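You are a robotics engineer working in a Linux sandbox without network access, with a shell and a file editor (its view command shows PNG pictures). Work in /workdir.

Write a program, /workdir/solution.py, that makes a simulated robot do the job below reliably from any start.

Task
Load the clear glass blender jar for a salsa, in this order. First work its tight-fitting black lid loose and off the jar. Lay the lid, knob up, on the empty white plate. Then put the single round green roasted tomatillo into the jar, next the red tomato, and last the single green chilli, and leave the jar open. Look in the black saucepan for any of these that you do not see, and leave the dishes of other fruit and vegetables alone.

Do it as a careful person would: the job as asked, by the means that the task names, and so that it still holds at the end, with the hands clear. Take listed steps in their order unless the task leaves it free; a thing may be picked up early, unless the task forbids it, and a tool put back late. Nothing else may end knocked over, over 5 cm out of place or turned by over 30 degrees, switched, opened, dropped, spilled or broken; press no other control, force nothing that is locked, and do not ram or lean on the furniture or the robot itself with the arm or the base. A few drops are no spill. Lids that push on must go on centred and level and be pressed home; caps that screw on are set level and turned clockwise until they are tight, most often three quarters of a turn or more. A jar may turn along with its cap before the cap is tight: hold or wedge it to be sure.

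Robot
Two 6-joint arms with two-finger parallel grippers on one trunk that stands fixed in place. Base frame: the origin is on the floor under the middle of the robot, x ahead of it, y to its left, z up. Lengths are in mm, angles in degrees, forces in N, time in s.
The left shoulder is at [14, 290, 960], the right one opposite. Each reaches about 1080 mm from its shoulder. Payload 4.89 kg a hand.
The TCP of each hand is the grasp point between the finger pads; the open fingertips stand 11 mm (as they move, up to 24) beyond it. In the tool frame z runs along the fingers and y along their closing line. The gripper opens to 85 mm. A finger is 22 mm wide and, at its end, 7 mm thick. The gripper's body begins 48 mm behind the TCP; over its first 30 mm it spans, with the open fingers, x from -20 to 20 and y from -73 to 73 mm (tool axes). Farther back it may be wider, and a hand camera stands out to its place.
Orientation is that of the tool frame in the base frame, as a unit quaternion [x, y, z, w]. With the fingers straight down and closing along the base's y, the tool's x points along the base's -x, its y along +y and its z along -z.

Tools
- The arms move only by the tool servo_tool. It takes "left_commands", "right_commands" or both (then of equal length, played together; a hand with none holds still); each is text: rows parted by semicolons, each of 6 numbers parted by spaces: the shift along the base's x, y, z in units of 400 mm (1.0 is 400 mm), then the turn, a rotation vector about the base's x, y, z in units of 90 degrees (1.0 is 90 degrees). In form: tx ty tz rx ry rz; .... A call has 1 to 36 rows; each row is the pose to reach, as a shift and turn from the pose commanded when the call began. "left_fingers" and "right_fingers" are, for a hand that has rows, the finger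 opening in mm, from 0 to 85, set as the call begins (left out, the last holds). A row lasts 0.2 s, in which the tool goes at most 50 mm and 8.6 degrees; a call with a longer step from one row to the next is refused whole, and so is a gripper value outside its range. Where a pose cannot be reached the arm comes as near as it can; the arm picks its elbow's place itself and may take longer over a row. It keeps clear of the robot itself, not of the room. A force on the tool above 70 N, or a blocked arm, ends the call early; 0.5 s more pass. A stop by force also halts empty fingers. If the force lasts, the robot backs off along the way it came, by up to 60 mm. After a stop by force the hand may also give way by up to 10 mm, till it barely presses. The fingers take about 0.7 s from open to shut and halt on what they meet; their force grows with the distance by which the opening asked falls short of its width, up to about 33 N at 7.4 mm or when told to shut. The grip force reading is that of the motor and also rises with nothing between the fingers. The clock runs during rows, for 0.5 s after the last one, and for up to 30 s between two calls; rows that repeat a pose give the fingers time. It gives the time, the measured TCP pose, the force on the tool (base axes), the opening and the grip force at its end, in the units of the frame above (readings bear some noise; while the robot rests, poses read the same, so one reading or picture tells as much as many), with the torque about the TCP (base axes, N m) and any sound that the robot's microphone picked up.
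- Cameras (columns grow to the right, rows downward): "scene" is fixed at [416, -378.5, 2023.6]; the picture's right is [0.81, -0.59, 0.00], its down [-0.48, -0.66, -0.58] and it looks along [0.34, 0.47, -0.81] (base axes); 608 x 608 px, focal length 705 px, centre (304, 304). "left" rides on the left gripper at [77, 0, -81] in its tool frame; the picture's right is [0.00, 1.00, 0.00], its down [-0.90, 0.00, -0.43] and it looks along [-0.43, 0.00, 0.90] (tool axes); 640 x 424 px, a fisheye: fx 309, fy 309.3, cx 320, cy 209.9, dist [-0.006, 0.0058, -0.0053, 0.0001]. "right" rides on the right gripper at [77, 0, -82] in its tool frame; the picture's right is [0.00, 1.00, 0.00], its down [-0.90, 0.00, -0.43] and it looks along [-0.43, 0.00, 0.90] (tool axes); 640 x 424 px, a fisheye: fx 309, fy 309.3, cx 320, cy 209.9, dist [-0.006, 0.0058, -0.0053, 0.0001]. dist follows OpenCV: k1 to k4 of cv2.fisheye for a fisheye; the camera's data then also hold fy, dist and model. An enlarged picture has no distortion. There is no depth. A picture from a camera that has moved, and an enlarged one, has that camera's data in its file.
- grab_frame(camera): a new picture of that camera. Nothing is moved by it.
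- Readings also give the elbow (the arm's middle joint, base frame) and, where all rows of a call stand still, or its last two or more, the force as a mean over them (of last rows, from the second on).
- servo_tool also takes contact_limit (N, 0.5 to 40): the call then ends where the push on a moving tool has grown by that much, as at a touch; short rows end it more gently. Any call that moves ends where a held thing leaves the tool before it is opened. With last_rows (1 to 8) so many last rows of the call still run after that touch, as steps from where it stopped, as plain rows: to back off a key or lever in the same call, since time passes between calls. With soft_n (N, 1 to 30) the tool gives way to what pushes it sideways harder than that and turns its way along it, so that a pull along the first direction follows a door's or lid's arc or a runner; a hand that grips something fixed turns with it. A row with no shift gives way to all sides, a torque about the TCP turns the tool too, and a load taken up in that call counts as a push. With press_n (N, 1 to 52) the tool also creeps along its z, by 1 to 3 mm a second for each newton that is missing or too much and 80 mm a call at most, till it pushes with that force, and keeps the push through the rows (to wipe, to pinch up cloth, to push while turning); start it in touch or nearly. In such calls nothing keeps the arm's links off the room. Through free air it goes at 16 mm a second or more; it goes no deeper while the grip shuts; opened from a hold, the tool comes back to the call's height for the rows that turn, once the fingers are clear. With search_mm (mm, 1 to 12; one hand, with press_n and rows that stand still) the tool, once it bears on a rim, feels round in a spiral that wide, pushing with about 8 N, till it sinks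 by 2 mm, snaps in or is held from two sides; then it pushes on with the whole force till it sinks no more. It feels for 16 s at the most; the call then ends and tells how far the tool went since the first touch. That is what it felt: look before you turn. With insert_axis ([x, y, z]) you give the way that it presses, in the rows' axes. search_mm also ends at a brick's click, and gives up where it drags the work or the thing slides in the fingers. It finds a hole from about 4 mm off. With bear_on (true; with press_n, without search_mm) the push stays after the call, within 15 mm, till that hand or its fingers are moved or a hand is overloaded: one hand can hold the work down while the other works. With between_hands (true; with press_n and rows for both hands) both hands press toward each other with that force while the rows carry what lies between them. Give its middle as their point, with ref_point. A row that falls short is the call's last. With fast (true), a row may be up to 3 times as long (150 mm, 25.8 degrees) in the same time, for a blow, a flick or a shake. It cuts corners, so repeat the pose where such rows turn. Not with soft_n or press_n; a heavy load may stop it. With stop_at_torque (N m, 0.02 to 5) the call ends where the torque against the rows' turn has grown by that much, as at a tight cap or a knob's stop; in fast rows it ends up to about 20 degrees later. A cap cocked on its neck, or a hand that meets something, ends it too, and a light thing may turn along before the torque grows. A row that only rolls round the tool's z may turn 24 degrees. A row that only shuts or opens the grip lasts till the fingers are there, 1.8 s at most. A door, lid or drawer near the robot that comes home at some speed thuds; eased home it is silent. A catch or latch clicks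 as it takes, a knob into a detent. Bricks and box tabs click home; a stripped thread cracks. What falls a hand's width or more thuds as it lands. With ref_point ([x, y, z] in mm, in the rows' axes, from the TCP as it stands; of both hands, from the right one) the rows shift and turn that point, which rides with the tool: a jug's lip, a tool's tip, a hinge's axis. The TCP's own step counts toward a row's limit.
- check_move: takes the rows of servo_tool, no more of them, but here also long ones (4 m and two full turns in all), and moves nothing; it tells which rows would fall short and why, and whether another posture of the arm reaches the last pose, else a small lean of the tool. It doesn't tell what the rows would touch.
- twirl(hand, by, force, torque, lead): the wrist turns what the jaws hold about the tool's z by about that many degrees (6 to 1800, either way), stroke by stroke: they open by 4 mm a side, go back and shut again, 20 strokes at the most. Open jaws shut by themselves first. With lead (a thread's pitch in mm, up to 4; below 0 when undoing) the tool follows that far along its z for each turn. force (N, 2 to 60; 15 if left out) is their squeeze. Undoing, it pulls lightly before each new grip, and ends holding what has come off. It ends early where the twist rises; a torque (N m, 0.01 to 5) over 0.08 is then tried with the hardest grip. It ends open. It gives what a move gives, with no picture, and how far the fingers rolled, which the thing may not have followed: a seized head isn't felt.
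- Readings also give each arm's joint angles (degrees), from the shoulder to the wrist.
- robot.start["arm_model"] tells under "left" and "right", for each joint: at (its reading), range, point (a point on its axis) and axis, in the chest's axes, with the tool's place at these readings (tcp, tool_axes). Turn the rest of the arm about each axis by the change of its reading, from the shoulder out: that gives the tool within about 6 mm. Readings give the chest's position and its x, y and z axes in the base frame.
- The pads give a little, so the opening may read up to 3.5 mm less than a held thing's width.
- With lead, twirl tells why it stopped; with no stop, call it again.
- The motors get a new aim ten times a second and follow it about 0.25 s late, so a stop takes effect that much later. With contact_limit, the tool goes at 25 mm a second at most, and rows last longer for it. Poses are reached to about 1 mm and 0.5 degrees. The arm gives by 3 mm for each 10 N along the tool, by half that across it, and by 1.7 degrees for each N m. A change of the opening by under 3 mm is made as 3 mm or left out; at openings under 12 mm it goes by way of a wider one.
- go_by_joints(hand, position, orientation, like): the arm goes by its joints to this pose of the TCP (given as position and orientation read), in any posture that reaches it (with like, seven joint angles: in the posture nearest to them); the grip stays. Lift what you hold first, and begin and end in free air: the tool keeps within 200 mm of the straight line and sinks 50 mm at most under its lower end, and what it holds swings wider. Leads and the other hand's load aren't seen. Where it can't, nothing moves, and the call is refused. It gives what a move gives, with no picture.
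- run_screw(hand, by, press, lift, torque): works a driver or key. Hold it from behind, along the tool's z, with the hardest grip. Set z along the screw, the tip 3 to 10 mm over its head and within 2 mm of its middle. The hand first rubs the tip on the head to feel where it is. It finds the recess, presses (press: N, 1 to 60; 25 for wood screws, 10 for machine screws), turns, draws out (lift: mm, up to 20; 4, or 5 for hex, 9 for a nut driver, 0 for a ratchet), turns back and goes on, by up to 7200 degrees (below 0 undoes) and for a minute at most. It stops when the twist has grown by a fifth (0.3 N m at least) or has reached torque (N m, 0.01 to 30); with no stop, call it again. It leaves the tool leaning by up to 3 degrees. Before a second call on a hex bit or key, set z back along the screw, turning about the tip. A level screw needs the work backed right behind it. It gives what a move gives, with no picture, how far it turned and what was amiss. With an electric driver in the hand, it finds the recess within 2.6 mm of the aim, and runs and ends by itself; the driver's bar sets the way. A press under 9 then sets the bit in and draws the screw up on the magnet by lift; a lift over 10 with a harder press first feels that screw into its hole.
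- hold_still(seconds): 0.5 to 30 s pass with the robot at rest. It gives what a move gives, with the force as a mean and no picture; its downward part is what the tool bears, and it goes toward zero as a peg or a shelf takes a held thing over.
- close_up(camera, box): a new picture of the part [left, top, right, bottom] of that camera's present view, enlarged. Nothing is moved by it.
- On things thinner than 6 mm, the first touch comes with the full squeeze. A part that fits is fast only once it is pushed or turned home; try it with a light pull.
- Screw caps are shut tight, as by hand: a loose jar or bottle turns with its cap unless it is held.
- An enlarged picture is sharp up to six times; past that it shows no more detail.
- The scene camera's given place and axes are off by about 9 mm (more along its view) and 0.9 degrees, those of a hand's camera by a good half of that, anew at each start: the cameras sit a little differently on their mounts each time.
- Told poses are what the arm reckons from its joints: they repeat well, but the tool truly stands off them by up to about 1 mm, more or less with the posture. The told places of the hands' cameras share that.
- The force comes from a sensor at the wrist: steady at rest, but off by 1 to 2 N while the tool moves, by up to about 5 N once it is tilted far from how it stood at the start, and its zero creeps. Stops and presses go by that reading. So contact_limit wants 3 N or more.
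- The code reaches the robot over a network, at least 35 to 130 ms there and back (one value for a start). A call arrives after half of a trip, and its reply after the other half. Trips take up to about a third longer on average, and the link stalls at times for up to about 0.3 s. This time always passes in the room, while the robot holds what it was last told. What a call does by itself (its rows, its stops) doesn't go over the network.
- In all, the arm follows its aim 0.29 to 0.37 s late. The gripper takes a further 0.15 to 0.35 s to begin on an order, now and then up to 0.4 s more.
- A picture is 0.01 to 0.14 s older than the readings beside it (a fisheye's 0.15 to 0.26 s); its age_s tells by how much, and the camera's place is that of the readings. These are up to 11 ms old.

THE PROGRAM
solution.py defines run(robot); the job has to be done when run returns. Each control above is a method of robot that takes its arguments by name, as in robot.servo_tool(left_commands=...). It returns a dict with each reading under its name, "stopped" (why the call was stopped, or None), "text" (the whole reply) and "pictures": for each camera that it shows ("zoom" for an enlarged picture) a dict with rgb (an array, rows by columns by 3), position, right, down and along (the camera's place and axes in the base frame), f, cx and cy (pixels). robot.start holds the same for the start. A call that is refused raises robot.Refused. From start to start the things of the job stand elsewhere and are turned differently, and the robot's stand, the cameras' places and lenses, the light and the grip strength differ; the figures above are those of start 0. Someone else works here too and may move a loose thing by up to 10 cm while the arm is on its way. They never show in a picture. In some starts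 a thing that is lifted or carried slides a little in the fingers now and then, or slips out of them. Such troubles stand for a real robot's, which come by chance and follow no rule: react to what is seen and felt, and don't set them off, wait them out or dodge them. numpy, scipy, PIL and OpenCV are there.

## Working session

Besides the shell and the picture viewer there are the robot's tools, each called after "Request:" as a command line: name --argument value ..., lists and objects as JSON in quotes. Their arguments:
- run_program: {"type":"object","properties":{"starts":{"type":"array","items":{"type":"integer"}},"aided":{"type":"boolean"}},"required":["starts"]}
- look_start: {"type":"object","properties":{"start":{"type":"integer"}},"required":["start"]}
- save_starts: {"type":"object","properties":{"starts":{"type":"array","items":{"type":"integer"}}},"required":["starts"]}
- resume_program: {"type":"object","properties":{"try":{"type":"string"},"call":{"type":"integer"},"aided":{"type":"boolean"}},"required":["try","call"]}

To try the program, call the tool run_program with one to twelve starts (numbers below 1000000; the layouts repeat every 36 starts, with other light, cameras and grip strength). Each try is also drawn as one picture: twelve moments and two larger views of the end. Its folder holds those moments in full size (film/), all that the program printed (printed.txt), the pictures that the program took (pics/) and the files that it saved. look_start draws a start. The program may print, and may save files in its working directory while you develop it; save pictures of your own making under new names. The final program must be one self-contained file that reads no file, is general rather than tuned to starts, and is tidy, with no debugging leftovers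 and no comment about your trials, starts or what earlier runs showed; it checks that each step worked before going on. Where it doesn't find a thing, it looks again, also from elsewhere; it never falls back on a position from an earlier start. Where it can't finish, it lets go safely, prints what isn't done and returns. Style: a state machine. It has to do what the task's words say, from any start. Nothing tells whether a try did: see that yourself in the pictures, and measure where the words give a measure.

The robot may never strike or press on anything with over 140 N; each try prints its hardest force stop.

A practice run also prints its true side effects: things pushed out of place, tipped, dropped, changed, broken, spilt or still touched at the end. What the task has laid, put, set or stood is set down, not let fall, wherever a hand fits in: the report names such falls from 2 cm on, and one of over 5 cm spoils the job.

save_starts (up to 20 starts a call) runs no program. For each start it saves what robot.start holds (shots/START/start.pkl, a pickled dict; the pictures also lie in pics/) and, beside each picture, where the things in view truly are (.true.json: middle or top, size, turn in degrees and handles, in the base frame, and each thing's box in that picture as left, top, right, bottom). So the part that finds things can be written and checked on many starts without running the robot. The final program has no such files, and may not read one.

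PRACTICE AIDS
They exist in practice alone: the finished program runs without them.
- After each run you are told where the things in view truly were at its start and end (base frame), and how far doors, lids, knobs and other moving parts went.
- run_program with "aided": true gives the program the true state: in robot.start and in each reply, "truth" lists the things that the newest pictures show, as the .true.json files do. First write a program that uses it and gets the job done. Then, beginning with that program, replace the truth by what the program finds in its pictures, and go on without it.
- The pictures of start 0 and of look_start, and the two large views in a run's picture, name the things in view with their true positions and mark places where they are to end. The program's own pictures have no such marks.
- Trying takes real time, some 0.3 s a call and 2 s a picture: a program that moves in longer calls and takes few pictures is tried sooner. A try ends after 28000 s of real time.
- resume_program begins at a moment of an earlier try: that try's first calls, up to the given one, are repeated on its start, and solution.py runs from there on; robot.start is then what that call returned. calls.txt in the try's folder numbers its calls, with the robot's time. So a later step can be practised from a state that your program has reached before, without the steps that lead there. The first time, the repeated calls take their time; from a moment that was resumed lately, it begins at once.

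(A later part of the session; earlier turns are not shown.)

```bash
cd /workdir && cat src/d_plan.py
```

```text
# ---------------------------------------------------------------- choosing poses and ways

ROUND = np.arange(0.0, 360.0, 5.0)
RELEASE_GAP = 14.0


@dataclass
class Reach:
    """A tool pose, and the way (a shift) from it to the pose from which it is approached."""
    hand: str
    position: np.ndarray
    frame: np.ndarray
    way_out: np.ndarray
    score: float

    @property
    def before(self):
        return self.position + self.way_out


def reach_ease(joints):
    """Up to 0 for postures that are well within the arm's ranges, lower near their ends."""
    slack = np.minimum(joints - JOINT_LOW, JOINT_HIGH - joints)
    return np.nan_to_num((np.minimum(slack - (10, 10, 14, 10, 12, 10), 0.0) * (1, 1, 0.6, 1, 0.5, 0.4)).sum(-1),
                         nan=-1e3)


def best_reach(space, positions, frames, ways_out, merit, least, plenty, now=None):
    """Of many poses, the one with the best sum of merit, clearance (from least to plenty) and ease, or None."""
    joints = joints_for(space.hand, positions, frames)
    merit = merit + reach_ease(joints)
    if now is not None:
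        merit = merit - 0.025 * np.nan_to_num(np.abs(joints - now)).max(-1)
    order = np.flatnonzero(within_range(joints))
    order = order[np.argsort(-merit[order])]
    ways_out = np.broadcast_to(ways_out, positions.shape)
    best = None
    for first in range(0, len(order), 250):
        rows = order[first:first + 250]
        if best is not None and merit[rows[0]] + plenty <= best.score:
            break
        room = space.along(positions[rows], frames[rows], [ways_out[rows] * s for s in (0, 0.2, 0.45, 0.7, 1)])
        score = np.where(room >= least, merit[rows] + np.minimum(room, plenty), -np.inf)
        top = np.argmax(score)
        if np.isfinite(score[top]) and (best is None or score[top] > best.score):
            row = rows[top]
            best = Reach(space.hand, positions[row], frames[row], ways_out[row], score[top])
    return best


def frames_toward(hand, point, pitches, rolls, spread=80, step=10):
    """Tool frames that head roughly from the arm toward a point, with their pitch."""
    ahead = bearing(point - arm_base(hand))
    yaw, pitch, roll = grid(ahead + np.arange(-spread, spread + 1, step), pitches, rolls)
    return tool_frames(yaw, pitch, roll), pitch


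def pinch_positions(middle, frames, width, floor, gap):
    """TCP positions that put a thing's middle between the pads, raised till the fingertips clear its floor."""
    positions = middle - frames[..., 2] * (fingertip(width) - 14.0)
    lowest = positions[:, 2] + (frames[:, 2, :] @ pad_corners(width).T).min(-1)
    return positions + np.maximum(floor + gap - lowest, 0.0)[:, None] * UP


def spread_for(kind):
    """The opening with which an ingredient is approached."""
    return max(kind.width + 23.0, 56.0)


def plan_pick(space, item, now=None):
    """The best way to pinch an ingredient across its waist."""
    kind = item.kind
    space = replace(space, opening=spread_for(kind)).allowing(**{kind.name: 6.0})
    frames, pitch = frames_toward(space.hand, item.middle, np.arange(25, 101, 5), np.arange(-180, 180, 5), 90, 7.5)
    closing = frames[..., 1]
    slope = np.degrees(np.arcsin(np.abs(closing[:, 2])))
    askew = np.degrees(np.arcsin(np.abs(unit(closing * (1, 1, 0)) @ heading(item.yaw)))) * kind.is_long
    keep = (slope < 0.55 * kind.height) & (askew < 42.0)
    frames, pitch, slope, askew = frames[keep], pitch[keep], slope[keep], askew[keep]
    positions = pinch_positions(item.middle, frames, kind.width, item.middle[2] - kind.height / 2, 3.0)
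    merit = -0.04 * slope ** 2 - 0.015 * askew ** 2 - 0.08 * np.abs(pitch - 85.0)
    options = []
    for way_out, bonus in ((-90.0 * frames[..., 2], 0.0), (75.0 * UP, -3.0)):
        hidden = is_hidden(space.world, positions + way_out + frames @ CAMERA_PLACE, item.middle)
        options.append(best_reach(space, positions, frames, way_out, merit + bonus - 8.0 * hidden, 3.0, 14.0, now))
    return max((o for o in options if o), key=lambda o: o.score, default=None)


def is_hidden(world, cameras, point):
    """Whether the pan's wall stands between each camera and the point."""
    if world.pan is None:
        return np.zeros(len(cameras), bool)
    sight = point + np.linspace(0.12, 0.8, 18)[:, None, None] * (cameras - point)
    return world.distances(sight)["pan"]().min(0) < 14.0


def plan_drop(space, kind, held, now=None):
    """The best pose, as deep as the hand fits, from which an ingredient (at `held` in the tool frame) is let go."""
    jar = space.world.jar
    frames, _ = frames_toward(space.hand, jar, np.arange(15, 91, 7.5), np.arange(-180, 180, 15), 60, 15)
    frames = frames[np.abs(frames[:, 2, 1]) < 0.3]
    room = RIM_R - JAR_WALL - kind.length / 2 - 8.0
    index, height, short = grid(np.arange(len(frames)), RIM_Z + np.array([-70, -55, -40, -25, -10, 5, 20, 35]),
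                                np.array([0.0, 0.5, 1.0]) * min(room, 30.0))
    frames = frames[index.astype(int)]
    toward_arm = unit((arm_base(space.hand) - jar) * (1, 1, 0))
    middles = at_height(jar, 0.0) + height[:, None] * UP + short[:, None] * toward_arm
    ways_out = np.maximum(RIM_Z + kind.height / 2 + 35.0 - height, 25.0)[:, None] * UP
    merit = -0.09 * (height - RIM_Z) - 0.15 * short
    space = replace(space, opening=kind.width + RELEASE_GAP)
    return best_reach(space, middles - frames @ held, frames, ways_out, merit, 7.0, 14.0, now)


def plan_look(space, aim, cameras, merit, now=None):
    """The best pose that has the hand's camera at one of these places and the aim in the clear part of its picture."""
    frames, _ = frames_toward(space.hand, aim, np.arange(10, 101, 6), [0, 180], 90, 15)
    index, place = (a.astype(int) for a in grid(np.arange(len(frames)), np.arange(len(cameras))))
    frames, cameras = frames[index], cameras[place]
    right, down, along = CAMERA_AXES @ np.einsum("ni,nij->jn", unit(aim - cameras), frames)
    keep = (along > 0.0) & (np.abs(right) < 0.17) & (-0.4 < down) & (down < 0.33)
    positions = cameras - frames @ CAMERA_PLACE
    return best_reach(space, positions[keep], frames[keep], np.zeros(3), merit[place][keep], 16.0, 30.0, now)


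def plan_peek(space, now=None):
    """A pose from which the camera looks down through the jar's mouth."""
    jar = space.world.jar
    height, short = grid([110, 140, 170, 200], [0, 20, 40, 60])
    cameras = (at_height(jar, RIM_Z) + height[:, None] * UP
               + short[:, None] * unit((arm_base(space.hand) - jar) * (1, 1, 0)))
    return plan_look(space, at_height(jar, COLLAR_Z), cameras, -0.15 * short - 0.03 * height, now)


def plan_search(space, aim, now=None):
    """A pose from which the camera looks at a spot on the worktop as steeply as it can, past the jar."""
    height, angle, aside = grid([300, 400], ROUND[::6], [0, 120, 240, 360])
    cameras = aim + height[:, None] * UP + aside[:, None] * heading(angle)
    sight = aim + np.linspace(0.1, 0.9, 12)[:, None, None] * (cameras - aim)
    clear = post_distance(sight, space.world.jar, RIM_R, KNOB_Z).min(0) > 0.0
    return plan_look(space, aim, cameras[clear], -0.05 * aside[clear], now)


def plan_put(space, spots, merit, held, frame, now=None):
    """The best pose that brings the point `held` of the tool to one of the spots, tilted as in the given frame."""
    spot, turn = grid(np.arange(len(spots)), ROUND[::2])
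    spot, frames = spot.astype(int), yawed(turn) @ frame
    return best_reach(space, spots[spot] - frames @ held, frames, 60.0 * UP, merit[spot], 2.0, 14.0, now)


@dataclass
class Grips:
    """A few ways to grip something that stands round an upright axis, each at all the bearings in ROUND."""
    positions: np.ndarray
    frames: np.ndarray
    ways_out: np.ndarray
    merit: np.ndarray

    @classmethod
    def about(cls, axis, positions, frames, ways_out, merit):
        turns = yawed(ROUND)
        return cls(axis + np.einsum("aij,kj->kai", turns, positions - axis), turns @ frames[:, None],
                   np.einsum("aij,kj->kai", turns, ways_out), merit[:, None] + 0.0 * ROUND)

    def rate(self, space, shifts=(0.0,)):
        """Clearance and ease of each grip and of its way in, the least over the given shifts."""
        positions, frames, ways = (a.reshape(-1, *a.shape[2:]) for a in (self.positions, self.frames, self.ways_out))
        room = np.min([space.along(positions + shift, frames, [ways * s for s in (0, 0.3, 0.65, 1)])
                       for shift in shifts], 0)
        ease = np.min([reach_ease(joints_for(space.hand, positions + shift + ways * s, frames))
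                       for shift in shifts for s in (0, 1)], 0)
        return room.reshape(self.merit.shape), ease.reshape(self.merit.shape)

    def scores(self, room, ease):
        return np.where(room >= 5.0, self.merit + np.minimum(room, 14.0) + ease, -np.inf)

    def best(self, hand, scores, now=None):
        if now is not None:
            scores = scores - 0.025 * np.nan_to_num(np.abs(joints_for(hand, self.positions, self.frames) - now)).max(-1)
        top = np.unravel_index(np.argmax(scores), scores.shape)
        if not np.isfinite(scores[top]):
            return None
        return Reach(hand, self.positions[top], self.frames[top], self.ways_out[top], scores[top])


def knob_grips(knob):
    pitch, roll = grid([30, 40, 50, 60, 70, 80, 90], [0, 180])
    frames = tool_frames(0.0, pitch, roll)
    positions = pinch_positions(knob, frames, 2 * KNOB_R, knob[2] - KNOB_Z + LID_Z, 5.0)
    return Grips.about(knob, positions, frames, -85.0 * frames[..., 2], -0.2 * (90.0 - pitch))


def handle_grips(jar):
    """Grips on the handle's upright bar; the second index is the handle's bearing."""
    askew, pitch, roll = grid([-12, 0, 12], [8, 18, 30, 42], [0, 180])
    frames = tool_frames(180.0 + askew, pitch, roll)
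    bar = at_height(jar + HANDLE_R * heading(0.0), HANDLE_Z)
    merit = -0.3 * np.abs(askew) - 0.1 * np.abs(pitch - 18.0)
    return Grips.about(jar, bar - 6.0 * frames[..., 2], frames, -90.0 * frames[..., 2], merit)


def rim_grips(jar):
    """Grips with one finger inside the jar's wall and one outside it, as deep as the fingers' links allow."""
    yaw, pitch, roll = grid([-90, 90], [35, 43, 52, 62, 75, 90], [0, 180])
    frames = Rotation.from_euler("y", WALL_LEAN, degrees=True).as_matrix() @ tool_frames(yaw, pitch, roll)
    sin, cos = np.sin(np.radians(pitch))[:, None], np.cos(np.radians(pitch))[:, None]
    wall = at_height(jar + (RIM_R - 3.0) * heading(0.0), RIM_Z)
    positions = (wall + np.maximum(10.0 + 12.0 * cos - 23.0 * sin, -2.0) * UP
                 - np.maximum(24.0 * cos - 11.0 * sin - 3.0, 0.0) * heading(yaw))
    return Grips.about(jar, positions, frames, 24.0 * sin * UP - 32.0 * frames[..., 2], -0.3 * (90.0 - pitch))


def plan_stroke(space, grips, wanted, now=None):
    """A grip from which the jar can be turned as far as may be toward the wanted angle: (reach, angle) or None."""
    sense, step = int(np.sign(wanted)), ROUND[1]
    at_start = grips.scores(*grips.rate(space))
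    on_the_way = grips.scores(*grips.rate(space.allowing(handle=TOUCH)))
    joints = joints_for(space.hand, grips.positions, grips.frames)
    on_the_way[~(np.abs(joints - np.roll(joints, sense, 1)).max(-1) < 25.0)] = -np.inf
    best, worst = None, at_start
    for count in range(1, int(np.ceil(abs(wanted) / step)) + 1):
        worst = np.minimum(worst, np.roll(on_the_way, -sense * count, 1))
        angle = min(count * step, abs(wanted))
        reach = grips.best(space.hand, worst + 0.35 * angle + 6.0 * (angle == abs(wanted)), now)
        if reach is not None and (best is None or reach.score > best[0].score):
            best = reach, sense * angle
    return best


def find_way(start, goal, rules, least_x=None):
    """Joint angles to pass from start to goal, or None.

    Each rule is (space, margin, slope): the way keeps the margin clear in that space, except near an end that has
    less, from where the clearance must grow by the slope.
    """
    hand, ends = rules[0][0].hand, np.array([start, goal])
    end_places = arm_shape(hand, ends)[0]
    ends = np.clip(ends, JOINT_LOW, JOINT_HIGH)
    end_rooms = [space.clearance(ends) for space, _, _ in rules]

    def is_free(joints):
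        positions = arm_shape(hand, joints)[0]
        free = np.ones(len(joints), bool) if least_x is None else positions[:, 0] >= least_x
        for (space, margin, slope), room in zip(rules, end_rooms):
            eased = room - 1.5 + slope * norm(positions[free, None] - end_places)
            free[free] = space.clearance(joints[free]) >= np.minimum(margin, eased.min(-1))
        return free

    def edge_is_free(a, b):
        count = int(np.abs(b - a) @ (1, 1, 0.7, 0.4, 0.35, 0.15) / 1.3) + 3
        joints = a + np.linspace(0, 1, count)[:, None] * (b - a)
        return is_free(joints[2::5]).all() and is_free(joints).all()

    if edge_is_free(*ends):
        return [start, goal]
    rise, back, aside = grid([0, 60, 130, 220, 320], [0, 80, 180, 300], [-100, 0, 100])
    nodes = []
    for share in (0.0, 0.5, 1.0):
        place, frame, _ = arm_shape(hand, ends[0] + share * (ends[1] - ends[0]))
        ahead = bearing(place - arm_base(hand))
        shifts = rise[:, None] * UP - back[:, None] * heading(ahead) + aside[:, None] * heading(ahead + 90.0)
        nodes.append(joints_for(hand, place + shifts, frame))
    nodes = np.vstack(nodes)
    nodes = nodes[within_range(nodes)]
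    nodes = np.vstack([ends, nodes[is_free(nodes)]])
    positions = arm_shape(hand, nodes)[0]
    cost = norm(positions[:, None] - positions) + 1.5 * np.abs(nodes[:, None] - nodes).max(-1) + 40.0
    queue, came_from, tested = [(cost[0, 1], 0.0, 0, 0)], {}, 0
    while queue and tested < 1500:
        _, so_far, node, parent = heapq.heappop(queue)
        if node in came_from:
            continue
        tested += 1
        if node != parent and not edge_is_free(nodes[parent], nodes[node]):
            continue
        came_from[node] = parent
        if node == 1:
            way = [1]
            while way[-1] != 0:
                way.append(came_from[way[-1]])
            return [start] + [nodes[i] for i in way[-2:0:-1]] + [goal]
        for other in range(len(nodes)):
            if other not in came_from:
                length = so_far + cost[node, other]
                heapq.heappush(queue, (length + 1.4 * cost[other, 1] * (other != 1), length, other, node))
    return None
```

```bash
cd /workdir && cat src/e_see.py
```

```text
# ---------------------------------------------------------------- pictures

# A tone weighs the logarithms of red, green and blue, so that a clear step across an edge comes to about 1.
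LIGHT = np.array([1.0, 1.0, 1.0])
COOL = np.array([-12.0, 0.0, 12.0])
BLURS = (0.8, 1.5, 3.0, 6.0)
NEAR = 300.0  # what is seen from farther off than this counts for less


@dataclass
class Edge:
    """Part of the outline of a thing, for each of many guesses of its place."""
    points: np.ndarray
    outward: np.ndarray     # unit vectors across the edge and across the line of sight
    weight: np.ndarray
    tones: tuple            # the inside exceeds the outside in at least one of them


@dataclass
class Camera:
    """What is peculiar to a hand's camera."""
    mount_error: tuple = (0.0, 0.0, 0.0)  # how far it sits off its told place, in its own axes
    cast: tuple = (0.0, 0.0, 0.0)         # the logarithms of the colour that it gives the counter


class View:
    """A picture from a hand's camera."""

    def __init__(self, picture, camera):
        self.rgb = picture["rgb"].astype(np.float32)
        self.logs = [np.log(cv2.GaussianBlur(self.rgb, (0, 0), blur) + 12.0) - np.float32(camera.cast)
                     for blur in BLURS]
        self.focal = np.array([picture["f"], picture["fy"]])
        self.centre = np.array([picture["cx"], picture["cy"]])
        self.dist = np.r_[picture["dist"][::-1], 1.0]
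        self.axes = np.array([picture["right"], picture["down"], picture["along"]], float)
        self.place = picture["position"] + camera.mount_error @ self.axes
        height, width = self.rgb.shape[:2]
        rows, columns = np.mgrid[:height, :width]
        self.offsets = (np.stack([columns, rows], -1) - self.centre) / self.focal
        self.clear = (norm(self.offsets) < 1.02).astype(np.float32)

    def project(self, points):
        local = (points - self.place) @ self.axes.T
        aside = np.maximum(np.hypot(local[..., 0], local[..., 1]), 1e-6)
        angle = np.arctan2(aside, local[..., 2])
        angle *= np.polyval(self.dist, np.minimum(angle, 1.3) ** 2)
        return self.centre + self.focal * local[..., :2] * (angle / aside)[..., None]

    def cover(self, middles, radii):
        """A picture that is 1 where these spheres are."""
        offsets = self.offsets[2::4, 2::4]
        angle = norm(offsets)[..., None]
        rays = np.concatenate([offsets * np.sinc(angle / np.pi), np.cos(angle)], -1) @ self.axes
        to = middles - self.place
        apart = norm(to) > radii + 20.0
        covered = (rays @ to[apart].T > np.sqrt(dot(to, to)[apart] - radii[apart] ** 2)).any(-1)
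        return cv2.resize(covered.astype(np.float32), self.clear.shape[::-1])

    def hide(self, middles, radii):
        self.clear *= 1.0 - self.cover(middles, radii)

    @staticmethod
    def sample(image, pixels):
        flat = pixels.reshape(-1, 2).astype(np.float32)
        values = cv2.remap(image, np.resize(flat, (len(flat) // 4096 + 1, 4096, 2)), None, cv2.INTER_LINEAR)
        return values.reshape(-1, *image.shape[2:])[:len(flat)].reshape(pixels.shape[:-1] + image.shape[2:])

    def sees(self, points):
        return self.sample(self.clear, self.project(points)) > 0.99

    def colour(self, points):
        """Logarithms of red, green and blue where the points are."""
        return self.sample(self.logs[1], self.project(points))

    def steps(self, edge, slack):
        """How clear a step there is within `slack` of each point of an edge, and the points' weights."""
        distance = norm(edge.points - self.place)
        pixel = distance[..., None] / self.focal[0]
        reach = np.maximum(slack, 1.2 * pixel)
        logs = self.logs[np.searchsorted(BLURS[1:], 0.8 * np.median(reach / pixel))]
        inside, outside = (self.project(edge.points + side * reach * edge.outward) for side in (-1.0, 1.0))
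        seen = np.minimum(self.sample(self.clear, inside), self.sample(self.clear, outside)) > 0.99
        step = (self.sample(logs, inside) - self.sample(logs, outside)) @ np.transpose(edge.tones)
        return np.tanh(step.max(-1)), seen * edge.weight * np.minimum(NEAR / distance, 1.0)


# ---------------------------------------------------------------- fitting outlines to pictures

def across(view, points, tangent, outward):
    normal = unit(np.cross(tangent, points - view.place))
    return normal * np.sign(dot(normal, outward))[..., None]


def ring_edge(view, middles, radius, weight, tones, count=48, face=0):
    """A level circle. With face 1 (-1), only where it bounds the outline of a cylinder whose top (bottom) it is."""
    outward = heading(np.arange(count) * 360.0 / count)
    points = middles[:, None] + radius * outward
    sight = view.place - points
    used = (dot(sight, outward) > 0.0) != (face * sight[..., 2] > 0.0) if face else np.ones(points.shape[:2])
    return Edge(points, across(view, points, np.cross(UP, outward), outward), used * weight / count, tones)


def side_edges(view, starts, ends, radii, weight, tones, count=10):
    """The two sides of a round bar or cone."""
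    axis, length = unit(ends - starts)[:, None], norm(ends - starts)[:, None]
    to_camera = (view.place - starts)[:, None]
    along = dot(to_camera, axis)
    radial = to_camera - along[..., None] * axis
    cos = (radii[0] + (radii[1] - radii[0]) * along / length) / np.maximum(norm(radial), 1e-6)
    side, share = grid([-1, 1], (np.arange(count) + 0.5) / count)
    sin = side * np.sqrt(np.maximum(1.0 - cos ** 2, 0.0))
    outward = cos[..., None] * unit(radial) + sin[..., None] * np.cross(axis, unit(radial))
    rise = length[..., None] * axis + (radii[1] - radii[0]) * outward
    points = starts[:, None] + radii[0] * outward + share[:, None] * rise
    return Edge(points, across(view, points, rise, outward), (np.abs(sin) > 0.2) * weight / (2 * count), tones)


def oval_edge(view, middles, yaws, size, weight, tones, count=28):
    """The outline of an ellipsoid that lies level."""
    sight = unit(middles - view.place)
    right = unit(np.cross(view.axes[1], sight))
    circle = heading(np.arange(count) * 360.0 / count)[:, :2] @ np.stack([right, np.cross(sight, right)], 1)
    half = yawed(yaws) * np.asarray(size) / 2
    stretched = circle @ half
    points = middles[:, None] + unit(stretched) @ np.swapaxes(half, 1, 2)
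    return Edge(points, circle, norm(np.roll(points, 1, 1) - points) * weight / (np.pi * np.mean(size)), tones)


def match(views, outline, guesses, slack):
    """How well the outline at each guess matches the views: near 1 if it is wholly seen and all its edges are clear."""
    scores = []
    for first in range(0, len(guesses), 1000):
        total, seen = 0.0, 0.2
        for view in views:
            for edge in outline(view, guesses[first:first + 1000]):
                steps, weights = view.steps(edge, slack)
                total, seen = total + dot(steps, weights), seen + weights.sum(-1)
        scores.append(total / seen)
    return np.concatenate(scores)


def fit(views, outline, guesses, spacing, slack, keep=6):
    """The best match (its parameters and score), refined from the best of the guesses, which lie `spacing` apart."""
    spacing = np.asarray(spacing, float)
    if not len(guesses):
        return None, 0.0
    scores, picks = match(views, outline, guesses, slack), []
    for _ in range(keep):
        picks.append(guesses[np.argmax(scores)])
        scores[(np.abs(guesses - picks[-1]) <= 2.5 * spacing + 1e-6).all(-1)] = -np.inf
    picks = np.array(picks)
    nudges = np.stack(grid(*([-2, -1, 0, 1, 2] if step else [0] for step in spacing)), -1) * spacing
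    for shrink in (0.5, 0.25, 0.12, 0.06):
        guesses = picks[:, None] + shrink * nudges
        scores = match(views, outline, guesses.reshape(-1, len(spacing)), max(shrink, 0.25) * slack)
        scores = scores.reshape(len(picks), -1)
        order = np.argsort(-scores.max(-1))[:max(len(picks) // 2, 1)]
        picks = guesses[order, scores[order].argmax(-1)]
    return picks[0], scores.max()


def places(low, high, z, step):
    """Guesses all over a level rectangle."""
    return np.stack(grid(np.arange(low[0], high[0], step), np.arange(low[1], high[1], step), [z]), -1)


def places_about(point, reach, step):
    return places(point - reach, point + reach + 1.0, point[2], step)


# ---------------------------------------------------------------- the things' outlines

# Edges of an open finger in the tool frame: start, end, the way from their dark side to their light one, point count.
PAD_EDGES = (((-10.2, 42.1, 8.0), (-10.2, 42.1, -26.9), (0, -1, 0), 12),
             ((-10.2, 42.1, 8.0), (10.2, 42.1, 8.0), (0, 0, 1), 10),
             ((10.2, 44.6, 8.0), (10.2, 44.6, -26.9), (0, 1, 0), 12),
             ((10.2, 49.8, 0.0), (10.2, 49.8, -26.9), (0, -1, 0), 8),
             ((10.2, 42.1, 8.0), (10.2, 49.8, 8.0), (0, 0, 1), 5),
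             ((10.2, 44.6, -26.9), (10.2, 49.8, -26.9), (0, 0, 1), 5))


def pad_outline(view, mount_errors):
    """The hand's own open fingers, as its camera would see them if it sat so far off its told place."""
    points, tangents, outward = [], [], []
    for mirror in ((1, 1, 1), (1, -1, 1)):
        for *edge, count in PAD_EDGES:
            start, end, lighter = np.array(edge) * mirror
            points += list(np.linspace(start, end, 2 * count + 1)[1::2] - CAMERA_PLACE)
            tangents += [end - start] * count
            outward += [lighter] * count
    points, tangents, outward = (np.array(a) @ CAMERA_AXES.T @ view.axes for a in (points, tangents, outward))
    points = view.place + points - mount_errors[:, None] @ view.axes
    return [Edge(points, across(view, points, tangents, outward), np.full(len(tangents), 1 / len(tangents)), (-LIGHT,))]


def lid_outline(view, knobs):
    dark, white = (-LIGHT, COOL), (LIGHT,)
    return [ring_edge(view, knobs - 19.3 * UP, LID_R - 3.0, 0.7, dark, face=1),
            ring_edge(view, knobs - 29.5 * UP, LID_R - 0.7, 0.7, dark, face=-1),
            ring_edge(view, knobs + 4.0 * UP, KNOB_R - 0.4, 0.3, white, 20, 1),
            ring_edge(view, knobs - 4.0 * UP, KNOB_R - 0.4, 0.3, white, 20, -1)]


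def body_outline(view, feet):
    return [side_edges(view, feet + 70.0 * UP, feet + 222.0 * UP, (56.5, 70.5), 0.5, (COOL,), 16),
            side_edges(view, feet + 3.0 * UP, feet + 30.0 * UP, (48.0, 48.0), 0.15, (-LIGHT, COOL), 4),
            ring_edge(view, feet + 2.0 * UP, COLLAR_R - 1.0, 0.5, (-LIGHT, COOL), 32, -1),
            ring_edge(view, feet + 30.0 * UP, COLLAR_R - 0.5, 0.5, (LIGHT,), 32, -1)]


def open_jar_outline(view, feet):
    rim = feet + (RIM_Z + 1.0 - COUNTER_Z) * UP
    from_above = norm((feet - view.place)[:, :2])[:, None] < RIM_R + 25.0
    return body_outline(view, feet) + [ring_edge(view, rim, RIM_R - 0.5, 0.6, (COOL,), 64, 1),
                                       ring_edge(view, rim, RIM_R - 4.5, 0.2, (-COOL,), 48, -1),
                                       ring_edge(view, feet + 30.0 * UP, 42.5, 0.5 * from_above, (-1.5 * LIGHT,), 32)]


def shut_jar_outline(view, feet):
    return body_outline(view, feet) + lid_outline(view, feet + (KNOB_Z - COUNTER_Z) * UP)


def handle_outline(view, guesses):
    """For guesses of the jar's foot and the handle's bearing."""
    corners = [guesses[:, :3] + out * heading(guesses[:, 3]) + (z - COUNTER_Z) * UP for out, z in HANDLE_CORNERS]
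    return [side_edges(view, a, b, (8.0, 8.0), weight, (COOL, 2.0 * LIGHT), count)
            for a, b, weight, count in zip(corners, corners[1:], (0.2, 0.6, 0.2), (4, 12, 4))]


def plate_outline(view, middles):
    return [ring_edge(view, middles + 18.5 * UP, PLATE_R, 1.0, (COOL, 2.0 * LIGHT))]


def pan_outline(view, middles):
    return [ring_edge(view, middles + (PAN_Z - PAN_FLOOR_Z) * UP, PAN_R - 1.0, 1.0, (COOL, 2 * LIGHT, -2 * LIGHT), 64)]


def border_edge(view, starts, run, outward, tones, count=30):
    points = starts[:, None] + np.linspace(0.0, 1.0, count)[:, None] * run
    return Edge(points, across(view, points, run, outward), np.full(count, 1.0 / count), tones)


def worktop_outline(view, corners):
    """For guesses of the corner where the counter's front meets the stove."""
    ahead, left = np.eye(3)[:2]
    return [border_edge(view, corners + 60.0 * left, 600.0 * left, -ahead, (LIGHT,)),
            border_edge(view, corners + (90.0, -38.0, 20.0), 450.0 * ahead, left, (-LIGHT,)),
            border_edge(view, corners + (50.0, -60.0, 20.0), -400.0 * left, -ahead, (-LIGHT,))]


# ---------------------------------------------------------------- finding the things

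MOVED = 120.0  # how far from its last known place a thing is looked for in a single near view


def search_area(world, near, z, step):
    if near is not None:
        return places_about(at_height(near, z), MOVED, step)
    return places(world.corner + (20.0, -520.0, 0.0), world.corner + (560.0, 1020.0, 0.0), z, step)


def good(found, least):
    return found[0] if found[1] >= least else None


def find_again(find, views, world, before):
    """Look for a thing about its last known place, and then everywhere."""
    place = None if before is None else find(views, world, before)
    return find(views, world) if place is None else place


def find_mount_error(views):
    guesses = np.stack(grid(*[np.arange(-13.5, 14.0, 1.5)] * 3), -1)
    return good(fit(views, pad_outline, guesses, (1.5, 1.5, 1.5), 1.2), 0.15)


def find_corner(views):
    guesses = places((COUNTER_X, -500.0), (900.0, 300.0), COUNTER_Z, 12.0)
    return good(fit(views, worktop_outline, guesses, (12.0, 12.0, 0.0), 12.0), 0.4)


def find_cast(views, corner):
    counter = places(corner + 20.0, corner + (400.0, 800.0, 0.0), COUNTER_Z, 15.0)
    return np.median(np.vstack([view.colour(counter[view.sees(counter)]) for view in views]), 0)


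def find_pan(views, world, near=None):
    guesses = search_area(world, near, PAN_FLOOR_Z, 6.0)
    return good(fit(views, pan_outline, guesses[guesses[:, 1] < world.corner[1] - 60.0], (6.0, 6.0, 0.0), 6.0), 0.42)


def find_plate(views, world, near=None):
    guesses = search_area(world, near, COUNTER_Z, 10.0)
    guesses = guesses[guesses[:, 1] > world.corner[1] + 50.0]
    return good(fit(views, plate_outline, guesses, (10.0, 10.0, 0.0), 10.0), 0.33)


def find_jar(views, world, near=None):
    guesses = search_area(world, near, COUNTER_Z, 7.0)
    outline = shut_jar_outline if world.lid_is_on else open_jar_outline
    return good(fit(views, outline, guesses[guesses[:, 1] > world.corner[1]], (7.0, 7.0, 0.0), 7.0), 0.23)


def find_knob(views, world, near=None):
    """The lid's knob, on the jar or lying knob up anywhere on the worktop."""
    guesses = search_area(world, near, KNOB_Z, 7.0)
    lying = np.c_[guesses[:, :2], world.ground(guesses) + LID_HEIGHT]
    if near is None:
        guesses = np.vstack([guesses[guesses[:, 1] > world.corner[1]], lying])
    elif near[2] < RIM_Z:
        guesses = lying
    return good(fit(views, lid_outline, guesses, (7.0, 7.0, 0.0), 7.0), 0.4)


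def find_handle(views, world):
    guesses = np.c_[np.tile(world.jar, (120, 1)), np.arange(-180.0, 180.0, 3.0)]
    found = good(fit(views, handle_outline, guesses, (0.0, 0.0, 0.0, 3.0), 6.0), 0.25)
    return None if found is None else wrap(found[3])


def has_colour(kind, logs):
    """Whether these colours could be the ingredient's."""
    red, yellow = logs[..., 0] - logs[..., 1], logs[..., 1] - logs[..., 2]
    return (kind.reds[0] < red) & (red < kind.reds[1]) & (kind.yellows[0] < yellow) & (yellow < kind.yellows[1])


def colour_share(kind, view, middles):
    """How much of the picture round each point has the ingredient's colour."""
    ball = np.stack(grid(*[[-0.17 * kind.width, 0.17 * kind.width]] * 3), -1)
    points = middles[:, None] + np.vstack([ball, 0.3 * kind.width * np.eye(3), -0.3 * kind.width * np.eye(3)])
    return (view.sees(points) & has_colour(kind, view.colour(points))).mean(-1)


def is_masked(view, world, spots):
    """Whether clutter or the jar's contents are seen in the place of these spots."""
    sight = spots + np.linspace(0.0, 0.6, 25)[:, None, None] * (view.place - spots)
    gaps = [post_distance(sight, middle, radius - 12.0, top) for middle, radius, top in world.clutter]
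    gaps.append(post_distance(sight, world.jar, COLLAR_R - 4.0, COLLAR_Z if world.lid_is_on else CONTENTS_Z))
    return np.min(gaps, (0, 1)) < 0.0


def find_item(kind, views, world, near=None):
    """An ingredient that lies outside the jar."""
    spots = search_area(world, near, 0.0, 5.0)
    spots[:, 2] = world.ground(spots) + kind.height / 2
    for other in world.without(kind).items.values():
        spots = spots[other.distance(spots) > 0.4 * kind.width]
    yaws, size = np.arange(0.0, 180.0, 20.0 if kind.is_long else 180.0), (kind.length, kind.width, kind.height)

    def outline(view, guesses):
        return [oval_edge(view, guesses[:, :3], guesses[:, 3], size, 1.0, (np.array(kind.tone),))]

    best = None, 0.0
    for view in views:
        likely = spots[has_colour(kind, view.colour(spots))]
        likely = likely[colour_share(kind, view, likely) > 0.55]
        likely = likely[~is_masked(view, world, likely)]
        guesses = np.c_[np.repeat(likely, len(yaws), 0), np.tile(yaws, len(likely))]
        found, score = fit([view], outline, guesses, (5.0, 5.0, 0.0, 20.0 * kind.is_long), 7.0)
        if score > best[1] and colour_share(kind, view, found[None, :3])[0] > 0.45:
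            best = found, score
    found = good(best, 0.36)
    return None if found is None else Item(kind, found[:3], found[3])


def is_in_jar(kind, view, world):
    """For a view down through the jar's mouth."""
    spots = np.vstack([places_about(at_height(world.jar, z), 42.0, 4.0) for z in (COLLAR_Z + 20.0, CONTENTS_Z - 15.0)])
    spots = spots[norm(spots[:, :2] - world.jar[:2]) < 42.0]
    return colour_share(kind, view, spots).max() > 0.55


def stands_out(view, counter):
    """A picture that is 1 where something else than the bare counter (these points) is shown."""
    change = view.logs[1] - np.median(view.colour(counter[view.sees(counter)]), 0)
    light = change.mean(-1)
    mask = (norm(change - light[..., None]) > 0.15) | (light < -0.75) | (np.hypot(*np.gradient(light)) > 0.04)
    mask = cv2.morphologyEx(mask.astype(np.uint8), cv2.MORPH_CLOSE, np.ones((7, 7)))
    _, patches, sizes, _ = cv2.connectedComponentsWithStats(1 - mask)
    return np.maximum(mask, sizes[patches, cv2.CC_STAT_AREA] < 1500).astype(np.float32)


def find_clutter(views, world, step=5.0):
    """The other things on the counter: upright cylinders that fill the places which no view shows to be empty."""
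    xs, ys = np.arange(20.0, 600.0, step), np.arange(20.0, 900.0, step)
    feet = world.corner + np.stack(grid(xs, ys, [0.0]), -1)
    points = feet + np.array([8.0, 22.0, 40.0, 65.0, 95.0])[:, None, None] * UP
    filled, witnesses = np.ones(points.shape[:2], bool), 0
    for view in views:
        seen = view.sees(points) & (view.sample(view.cover(*jar_spheres(world.jar)), view.project(points)) < 0.5)
        if seen.any():
            filled &= ~seen | (view.sample(stands_out(view, feet), view.project(points)) > 0.5)
            witnesses = witnesses + seen
    filled = ((filled & (witnesses >= 2)).mean(0) > 0.7).reshape(len(xs), len(ys))
    radii = step * cv2.distanceTransform(filled.astype(np.uint8), cv2.DIST_L2, 5).ravel().clip(0.0, 12.0)
    posts = []
    while radii.max() > 22.0:
        middle, radius = feet[np.argmax(radii)], radii.max()
        posts.append((middle, radius, CLUTTER_Z))
        radii[norm(feet - middle) < radius] = 0.0
    return posts
```

```bash
cd /workdir && cat src/b_arm.py src/c_world.py; cat build.sh; cat dev/mockall.sh; cat dev/hook_log.py; ls dev runs
```

```text
# ---------------------------------------------------------------- the arms

HANDS = ("left", "right")
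SIDE = {"left": 1.0, "right": -1.0}
OTHER = {"left": "right", "right": "left"}
UPPER_ARM, FOREARM, WRIST_SIDE, WRIST_RISE, WRIST_TO_TCP = 425.0, 392.0, 134.0, 100.0, 242.0
JOINT_LOW = np.array([-160.0, -88.0, 17.0, -58.0, 14.0, -172.0])
JOINT_HIGH = np.array([160.0, 105.0, 155.0, 265.0, 166.0, 172.0])
OPEN = 85.0
CAMERA_PLACE = np.array([77.0, 0.0, -81.4])
CAMERA_AXES = np.array([[0.0, 1.0, 0.0], [-0.9032, 0.0, -0.4292], [-0.4292, 0.0, 0.9032]])  # right, down, along


def arm_base(hand):
    return np.array([60.0, 420.0 * SIDE[hand], 960.0])


def joints_for(hand, position, frame):
    """The six joint angles that give these tool poses; NaN where the arm is too short."""
    side, x, z = SIDE[hand], frame[..., 0], frame[..., 2]
    wrist = position - WRIST_TO_TCP * z - arm_base(hand)
    with np.errstate(invalid="ignore"):
        swing = bearing(wrist) + side * np.degrees(np.arcsin(WRIST_SIDE / norm(wrist[..., :2])))
        out, across = heading(swing), heading(swing + 90.0)
        rise = unit(np.cross(z, across))
        far, high = dot(wrist - WRIST_RISE * rise, out), (wrist - WRIST_RISE * rise)[..., 2]
        bend = np.arccos((far ** 2 + high ** 2 - UPPER_ARM ** 2 - FOREARM ** 2) / (2 * UPPER_ARM * FOREARM))
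    lean = np.arctan2(far, high) - np.arctan2(FOREARM * np.sin(bend), UPPER_ARM + FOREARM * np.cos(bend))
    nod = lean + bend + np.arctan2(rise[..., 2], dot(rise, out))
    tilt = np.arccos(np.clip(-side * dot(z, across), -1.0, 1.0))
    roll = side * np.arctan2(dot(np.cross(rise, x), z), -dot(rise, x))
    return np.degrees(np.stack([-side * np.radians(swing), lean, bend, nod, tilt, roll], -1))


def within_range(joints):
    return ((joints >= JOINT_LOW) & (joints <= JOINT_HIGH)).all(-1)


def arm_shape(hand, joints):
    """Tool position, tool frame and the arm's links (start, end, radius, sphere count) at these joint angles."""
    side, base = SIDE[hand], arm_base(hand)
    out, across = heading(-side * joints[..., 0]), heading(90.0 - side * joints[..., 0])
    lean, bend, nod, tilt, roll = (np.radians(joints[..., i:i + 1]) for i in range(1, 6))
    elbow = base + UPPER_ARM * (np.sin(lean) * out + np.cos(lean) * UP)
    joint = elbow + FOREARM * (np.sin(lean + bend) * out + np.cos(lean + bend) * UP)
    rise = np.cos(nod - lean - bend) * out + np.sin(nod - lean - bend) * UP
    inward = -side * across
    wrist = joint + WRIST_SIDE * inward + WRIST_RISE * rise
    z = np.cos(tilt) * inward + np.sin(tilt) * np.cross(across, rise)
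    x = -np.cos(roll) * rise + side * np.sin(roll) * np.cross(z, rise)
    links = ((base + WRIST_SIDE * inward, elbow + WRIST_SIDE * inward, 62.0, 5),
             (elbow, joint, 44.0, 9),
             (joint - 15.0 * inward, joint + WRIST_SIDE * inward, 43.0, 5),
             (wrist - 112.0 * rise, wrist + 12.0 * rise, 43.0, 4),
             (wrist - 22.0 * z, wrist + 112.0 * z, 42.0, 5))
    return wrist + WRIST_TO_TCP * z, np.stack([x, np.cross(z, x), z], -1), links


def fingertip(opening):
    """How far the fingertips stand beyond the TCP."""
    return np.sqrt(57.5 ** 2 - (opening / 2 - 5.5) ** 2) - 33.0


def pad_corners(opening):
    return np.stack(grid([-11, 11], [-opening / 2 - 7, opening / 2 + 7], [fingertip(opening)]), -1)


def hand_spheres(opening):
    """Spheres (x, y, z, radius) in the tool frame that cover the gripper and its camera."""
    half, tip = opening / 2, fingertip(opening)
    knuckle = np.array([half + 23.0, tip - 51.0])
    crank = np.array([61.0 + 0.05 * opening, -93.0 + 0.2 * (OPEN - opening)])
    pivot = np.array([13.0, -80.0])
    finger = [(7.5, half + 3.5, tip - back, 3.8) for back in (3.5, 14.0, 25.0)]
    finger += [(5.0, half + 9.0, tip - 35.0, 9.0), (6.0, *knuckle, 8.5), (6.0, *crank, 9.0),
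               (6.0, *(knuckle + crank) / 2, 8.5), (12.0, half + 5.0, tip - 47.0, 8.5),
               (12.0, *(pivot + (half + 5.0, tip - 47.0)) / 2, 8.5)]
    spheres = [(sx * x, sy * y, z, r) for x, y, z, r in finger for sx in (-1, 1) for sy in (-1, 1)]
    spheres += [(0, y, -85, 26) for y in (-20, 20)] + [(0, 0, -112, 39), (54, 0, -116, 15)]
    spheres += [(x, y, z, 12) for x, z in ((78, -95), (90, -99), (86, -110)) for y in (-7, 7)]
    return np.array(spheres, float)


def body_spheres(hand, joints, opening, load=None):
    """Middles and radii of the spheres that cover an arm, its hand and the load (spheres in the tool frame)."""
    position, frame, links = arm_shape(hand, joints)
    tool = hand_spheres(opening) if load is None else np.vstack([hand_spheres(opening), load])
    middles = [a[..., None, :] + np.linspace(0, 1, n)[:, None] * (b - a)[..., None, :] for a, b, _, n in links]
    middles.append(position[..., None, :] + tool[:, :3] @ np.swapaxes(frame, -1, -2))
    return np.concatenate(middles, -2), np.concatenate([np.full(n, r) for _, _, r, n in links] + [tool[:, 3]])


# ---------------------------------------------------------------- what is known about the room

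@dataclass
class Item:
    """An ingredient where it lies."""
    kind: Kind
    middle: np.ndarray
    yaw: float = 0.0

    def core(self):
        half = heading(self.yaw) * (self.kind.length - self.kind.width) / 2
        return self.middle - half, self.middle + half

    def distance(self, points):
        return segment_distance(points, *self.core()) - self.kind.width / 2

    def spheres(self):
        return np.c_[np.linspace(*self.core(), 3), np.full(3, self.kind.width / 2)]


def lid_spheres(knob):
    rings = [knob + radius * heading(np.arange(0.0, 360.0, step)) - 29.0 * UP for radius, step in ((66, 18), (35, 60))]
    return np.c_[np.vstack(rings), np.full(26, 12.0)]


def jar_spheres(jar):
    return jar + np.linspace(20.0, 250.0, 8)[:, None] * UP, np.linspace(55.0, 80.0, 8)


@dataclass
class World:
    jar: np.ndarray = None      # a point of the jar's axis
    handle: float = None        # the bearing of its handle
    knob: np.ndarray = None     # the middle of the lid's knob, None while the lid is held
    plate: np.ndarray = None
    pan: np.ndarray = None
    corner: np.ndarray = None   # where the counter's front meets the stove, which lies at smaller y
    items: dict = field(default_factory=dict)
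    clutter: list = field(default_factory=list)  # upright cylinders: (middle, radius, top)

    @property
    def lid_is_on(self):
        return self.knob is not None and self.knob[2] > RIM_Z

    @property
    def lid_is_laid(self):
        return (self.knob is not None and self.plate is not None and not self.lid_is_on
                and norm(self.knob[:2] - self.plate[:2]) < PLATE_R - LID_R)

    def without(self, kind):
        return replace(self, items={k: item for k, item in self.items.items() if k != kind})

    def gap(self, points, *but):
        """The distance from points to the nearest thing, leaving out those named."""
        return np.min([distance() for name, distance in self.distances(points).items() if name not in but], 0)

    def ground(self, points):
        """The height of what things at these places lie on."""
        height = np.where(points[..., 1] < self.corner[1] - 20.0, GRATE_Z, COUNTER_Z)
        for middle, radius, floor in ((self.pan, PAN_R, PAN_FLOOR_Z), (self.plate, PLATE_R - 10.0, PLATE_WELL_Z)):
            if middle is not None:
                height = np.where(norm(points[..., :2] - middle[:2]) < radius, floor, height)
        return height

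    def distances(self, points):
        """Functions, by the obstacle's name, that give the distance from these points to it."""
        x, y, z = points[..., 0], points[..., 1], points[..., 2]
        parts = {"counter": lambda: np.maximum(z - COUNTER_Z, COUNTER_X - x),
                 "cupboard": lambda: np.maximum(CUPBOARD_X - x, CUPBOARD_Z - z)}
        if self.corner is not None:
            parts["stove"] = lambda: np.maximum(np.maximum(z - GRATE_Z, y - self.corner[1]), COUNTER_X - x)
        if self.jar is not None:
            parts["jar"] = lambda: self.jar_distance(points)
            parts["handle"] = lambda: self.handle_distance(points)
        if self.knob is not None:
            parts["lid"] = lambda: np.maximum(post_distance(points, self.knob, LID_R, self.knob[2] - KNOB_Z + LID_Z),
                                              self.knob[2] - LID_HEIGHT - z)
            parts["knob"] = lambda: np.maximum(post_distance(points, self.knob, KNOB_R, self.knob[2] + 5.0),
                                               self.knob[2] - LID_HEIGHT - z)
        if self.plate is not None:
            parts["plate"] = lambda: post_distance(points, self.plate, PLATE_R, PLATE_Z)
        if self.pan is not None:
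            parts["pan"] = lambda: segment_distance(profile(points, self.pan), (PAN_FLOOR_R, PAN_FLOOR_Z),
                                                    (PAN_R - 2.0, PAN_Z - 2.0)) - 2.5
        if self.clutter:
            parts["clutter"] = lambda: np.min([post_distance(points, *post) for post in self.clutter], 0)
        for kind, item in self.items.items():
            parts[kind.name] = lambda item=item: item.distance(points)
        return parts

    def jar_distance(self, points):
        half = JAR_WALL / 2
        return segment_distance(profile(points, self.jar), (COLLAR_R + 1.0 - half, COUNTER_Z),
                                (RIM_R - half, RIM_Z - half)) - half

    def handle_distance(self, points):
        """While the handle's bearing is unknown, it counts as standing all round the jar."""
        flat, aside = profile(points, self.jar), 0.0
        if self.handle is not None:
            offset = points - self.jar
            flat = np.stack([offset @ heading(self.handle), points[..., 2]], -1)
            aside = offset @ heading(self.handle + 90.0)
        gaps = [segment_distance(flat, a, b) for a, b in zip(HANDLE_CORNERS, HANDLE_CORNERS[1:])]
        return np.hypot(np.min(gaps, 0), aside) - HANDLE_HALF


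ARM_GAP = 12.0      # extra room between the two arms
TOUCH = np.inf      # the allowance for an obstacle that may be touched
PAD_EASE = 12.0     # the pads may come this much nearer to the worktop than to things whose places are measured


@dataclass
class Space:
    """The room that one arm has, with its fingers at one opening and, perhaps, a load."""
    world: World
    hand: str
    opening: float
    other: tuple = None         # the other arm's spheres
    load: np.ndarray = None
    allow: dict = field(default_factory=dict)  # by an obstacle's name, how much nearer it may be approached

    def allowing(self, **allow):
        return replace(self, allow={**self.allow, **allow})

    def clearance(self, joints):
        """The least gap to any obstacle, for each row of joint angles; very low where they are out of range."""
        result = np.full(len(joints), -1e3)
        usable = np.flatnonzero(within_range(joints))
        for first in range(0, len(usable), 400):
            rows = usable[first:first + 400]
            middles, radii = body_spheres(self.hand, joints[rows], self.opening, self.load)
            ease = PAD_EASE * (radii < 4.0)
            gaps = [distance() + self.allow.get(name, 0.0) + (ease if name in ("counter", "stove") else 0.0)
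                    for name, distance in self.world.distances(middles).items() if self.allow.get(name) != TOUCH]
            if self.other is not None:
                others, sizes = self.other
                squares = dot(middles, middles)[..., None] - 2.0 * middles @ others.T + dot(others, others)
                gaps.append((np.sqrt(np.maximum(squares, 0.0)) - sizes).min(-1) - ARM_GAP)
            result[rows] = (np.min(gaps, 0) - radii).min(-1)
        return result

    def along(self, positions, frames, shifts):
        """For each pose, the least clearance while the tool is moved by each of the shifts in turn."""
        least, before = np.full(len(positions), np.inf), None
        for shift in shifts:
            joints = joints_for(self.hand, positions + shift, frames)
            if before is not None:
                least[~(np.abs(joints - before).max(-1) < 60.0)] = -1e3
            alive = least > -5.0
            least[alive] = np.minimum(least[alive], self.clearance(joints[alive]))
            before = joints
        return least


#!/bin/bash
# build.sh [hooks...] : solution.py = src + dev hooks
cd /workdir; cat src/[a-g]_*.py > solution.py
for h in "$@"; do cat dev/hook_$h.py >> solution.py; done
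python -c "import ast;ast.parse(open('solution.py').read())" && wc -l solution.py
#!/bin/bash
cd /workdir; A=(${@:-$(seq 0 35)}); a=(); b=(); for i in "${!A[@]}"; do if ((i%2)); then a+=(${A[$i]}); else b+=(${A[$i]}); fi; done
(timeout 560 python dev/mock.py ${b[@]} > /tmp/o0 2>&1 & ([ ${#a[@]} -gt 0 ] && timeout 560 python dev/mock.py ${a[@]} || true) > /tmp/o1 2>&1; wait)
cat /tmp/o0 /tmp/o1 | sed 's/calibrate survey //; s/pick deliver peek/PDP/g; s/The jar is loaded and open. . END//; s/ check survey//; s/pull_lid lay_lid/LID/' | paste - - | sort -n | cut -c1-330


# ======================= DEV: logging =======================
import pickle as _pk, time as _tm, traceback as _tb
_N={TOMATILLO:'roasted tomatillo',TOMATO:'plum tomato',CHILLI:'jalapeno chilli'}
_print=print; _TR=[]
def print(*a,**k):
    _TR.append(' '.join(str(x) for x in a))
    if not _TR[-1].startswith(('  ','STATE')) or _MOCK: _print(*a,**k)
_MOCK=False
class _Rob:
    def __init__(s,r):
        s.r=r; s.start=r.start; s.Refused=r.Refused; s.n=0; s.truth={}; s.log=[]; s.clock=0; s.job=None; s.note(r.start,'start',{})
    def note(s,r,name,kw):
        s.clock=r.get('clock',s.clock); ch=[]
        for t in r.get('truth') or []:
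            o=s.truth.get(t['name'])
            if o and 'yaw' in t and 'tilt' in t and t['name']!='lid' and 'centre' in t:
                d=np.linalg.norm(np.subtract(o['centre'],t['centre']))
                if d>2.5 or abs(wrap(o['yaw']-t['yaw']))>3 or abs(o['tilt']-t['tilt'])>1.5: ch.append('%s %s y%d t%d'%(t['name'].split()[-1],[int(v) for v in t['centre']],t['yaw'],t['tilt']))
            s.truth[t['name']]=t
        e={'n':s.n,'name':name,'kw':{k:v for k,v in kw.items() if 'commands' not in k},'truth':dict(s.truth),'r':{k:v for k,v in r.items() if k not in('pictures','text','truth')}}
        s.log.append(e)
        if name=='servo_tool':
            h='left' if 'left_commands' in kw else 'right'
            print('  #%d %.1f %s rows%d'%(s.n,s.clock,h[0],kw[h+'_commands'].count(';')+1),e['kw'] or '',r[h+'_position'],'F',r[h+'_wrist_force'],'op',r[h+'_opening'],r[h+'_grip_force'],(r['stopped'] or '')[8:75],r.get('heard') or '',*(['|']+ch if ch else []))
        else: print('  #%d %s'%(s.n,name),*kw.values(),*(['|']+ch if ch else []))
    def __getattr__(s,name):
        f=getattr(s.r,name)
        def g(**kw):
            s.n+=1; r=f(**kw); s.note(r,name,kw); return r
        return g
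_R=None
def _wrapstate(name):
    f=getattr(Job,name)
    def g(self,*a,**k):
        print('STATE',name,'t=%.0f'%_R.clock); _R.state=name; return f(self,*a,**k)
    setattr(Job,name,g)
for _n in ('calibrate','peek','survey','slide_jar','turn_jar','pull_lid','take_lid','lay_lid','pick','deliver','set_down','turn_back','check','recover','give_up'): _wrapstate(_n)
_look0=Job.look
def _look(self,*cams):
    import copy,sys
    out=[]
    for c in cams:
        out+=_look0(self,c)
        _R.log[-1].update(why=sys._getframe(1).f_code.co_name,state=_R.state,errors={h:c.mount_error for h,c in self.cameras.items()},casts={h:c.cast for h,c in self.cameras.items()},readings={k:v for k,v in self.driver.readings.items() if k not in('pictures','text','truth','arm_model')},
            load={h:self.load(h) for h in HANDS},held=None if self.held is None else (self.held.hand,self.held.kind and self.held.kind.name,self.held.middle),loaded=[k.name for k in self.loaded],
            world={k:copy.deepcopy(getattr(self.world,k)) for k in ('jar','handle','knob','plate','pan','corner','clutter')},items={k.name:(i.middle,i.yaw) for k,i in self.world.items.items()})
    return out
Job.look=_look
_good=good; _SC=[]
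def good(found,least):
    _SC.append(found[1]); return _good(found,least)
def _truth_of(name,a):
    T=_R.truth
    try:
        if name=='find_knob': return np.array(T['blender lid']['handles'][0])
        if name=='find_plate': return np.array(T['enamel plate']['centre'])
        if name=='find_jar': return np.array(T['blender jar']['handles'][0])-106.7*heading(T['blender jar']['yaw'])
        if name=='find_pan': return np.array(T['saucepan']['centre'])-85.2*heading(T['saucepan']['yaw'])
        if name=='find_handle': return T['blender jar']['yaw']
        if name=='find_item': return np.array(T[_N[a[0]]]['centre'])
    except KeyError: pass
def _wrapfind(name):
    f=globals()[name]
    def g(*a):
        _SC.clear(); r=f(*a); t=_truth_of(name,a); x=r.middle if isinstance(r,Item) else r; e=''
        if x is not None and t is not None:
            e=wrap(x-t) if name=='find_handle' else norm((x-t)[:2]); e='err %.0f%s'%(e,' BIG' if abs(e)>13 else '')
        print('  SEE',name,a[0].name if isinstance(a[0],Kind) else '',x if x is None or name=='is_in_jar' else np.round(x,1),'yaw %.0f'%r.yaw if isinstance(r,Item) else '',*np.round(_SC,2),e); return r
    globals()[name]=g
for _n in ('find_mount_error','find_corner','find_pan','find_plate','find_jar','find_knob','find_handle','find_item','is_in_jar'): _wrapfind(_n)
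def run(robot):
    global _R
    _R=_Rob(robot); t=_tm.process_time()
    try:
        _R.job=Job(_R); _R.job.run()
    except Exception: _TR.append(_tb.format_exc()); _print(_tb.format_exc().splitlines()[-1][:150])
    finally:
        _pk.dump(_R.log,open('log.pkl','wb'))
        print('END clock %.0f calls %d cpu %.0f troubles %d'%(_R.clock,_R.n,_tm.process_time()-t,sum(_R.job.troubles.values())))
        open('trace.txt','w').write('\n'.join(_TR)+'\n')
dev:
bott.pkl
bott.py
data.py
dbg.py
e1.py
e10.py
e2.py
e3.py
e4.py
e5.py
e6.py
e7.py
e8.py
e9.py
ed.py
feas.py
feas2.py
feas3.py
feas4.py
geo.py
grips.py
hook_collect.py
hook_log.py
hook_truth.py
lay.py
lib0.py
mock.py
mockall.sh
mont.py
replay.py
replay.sh
see.py
sq.py
tab.py
tile.py
util.py
v1.py
v10.py
v11.py
v12.py
v13.py
v14.py
v15.py
v16.py
v17.py
v18.py
v2.py
v3.py
v4.py
v5.py
v6.py
v7.py
v8.py
v9.py
vis.py

runs:
003_start1
004_start1
005_start1
006_start1
007_start1
008_start1
009_start41
009_start5
009_start7
009_start9
010_start7
011_start7
012_start7
013_start7
014_start7
015_start0
015_start10
015_start13
015_start17
015_start20
015_start3
015_start30
015_start4
016_start0
016_start10
016_start13
016_start17
016_start20
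016_start3
016_start30
016_start4
017_start108
017_start109
017_start110
017_start111
017_start115
017_start118
017_start119
017_start123
017_start126
017_start127
017_start135
017_start137
018_start36
018_start37
018_start38
018_start39
018_start40
018_start42
018_start46
018_start47
019_start41
019_start43
019_start44
019_start45
019_start48
019_start49
019_start53
019_start66
020_start50
020_start51
020_start52
020_start54
020_start55
020_start56
020_start57
020_start58
020_start59
020_start60
020_start61
020_start62
021_start59
022_start59
023_start59
024_start59
025_start60
```

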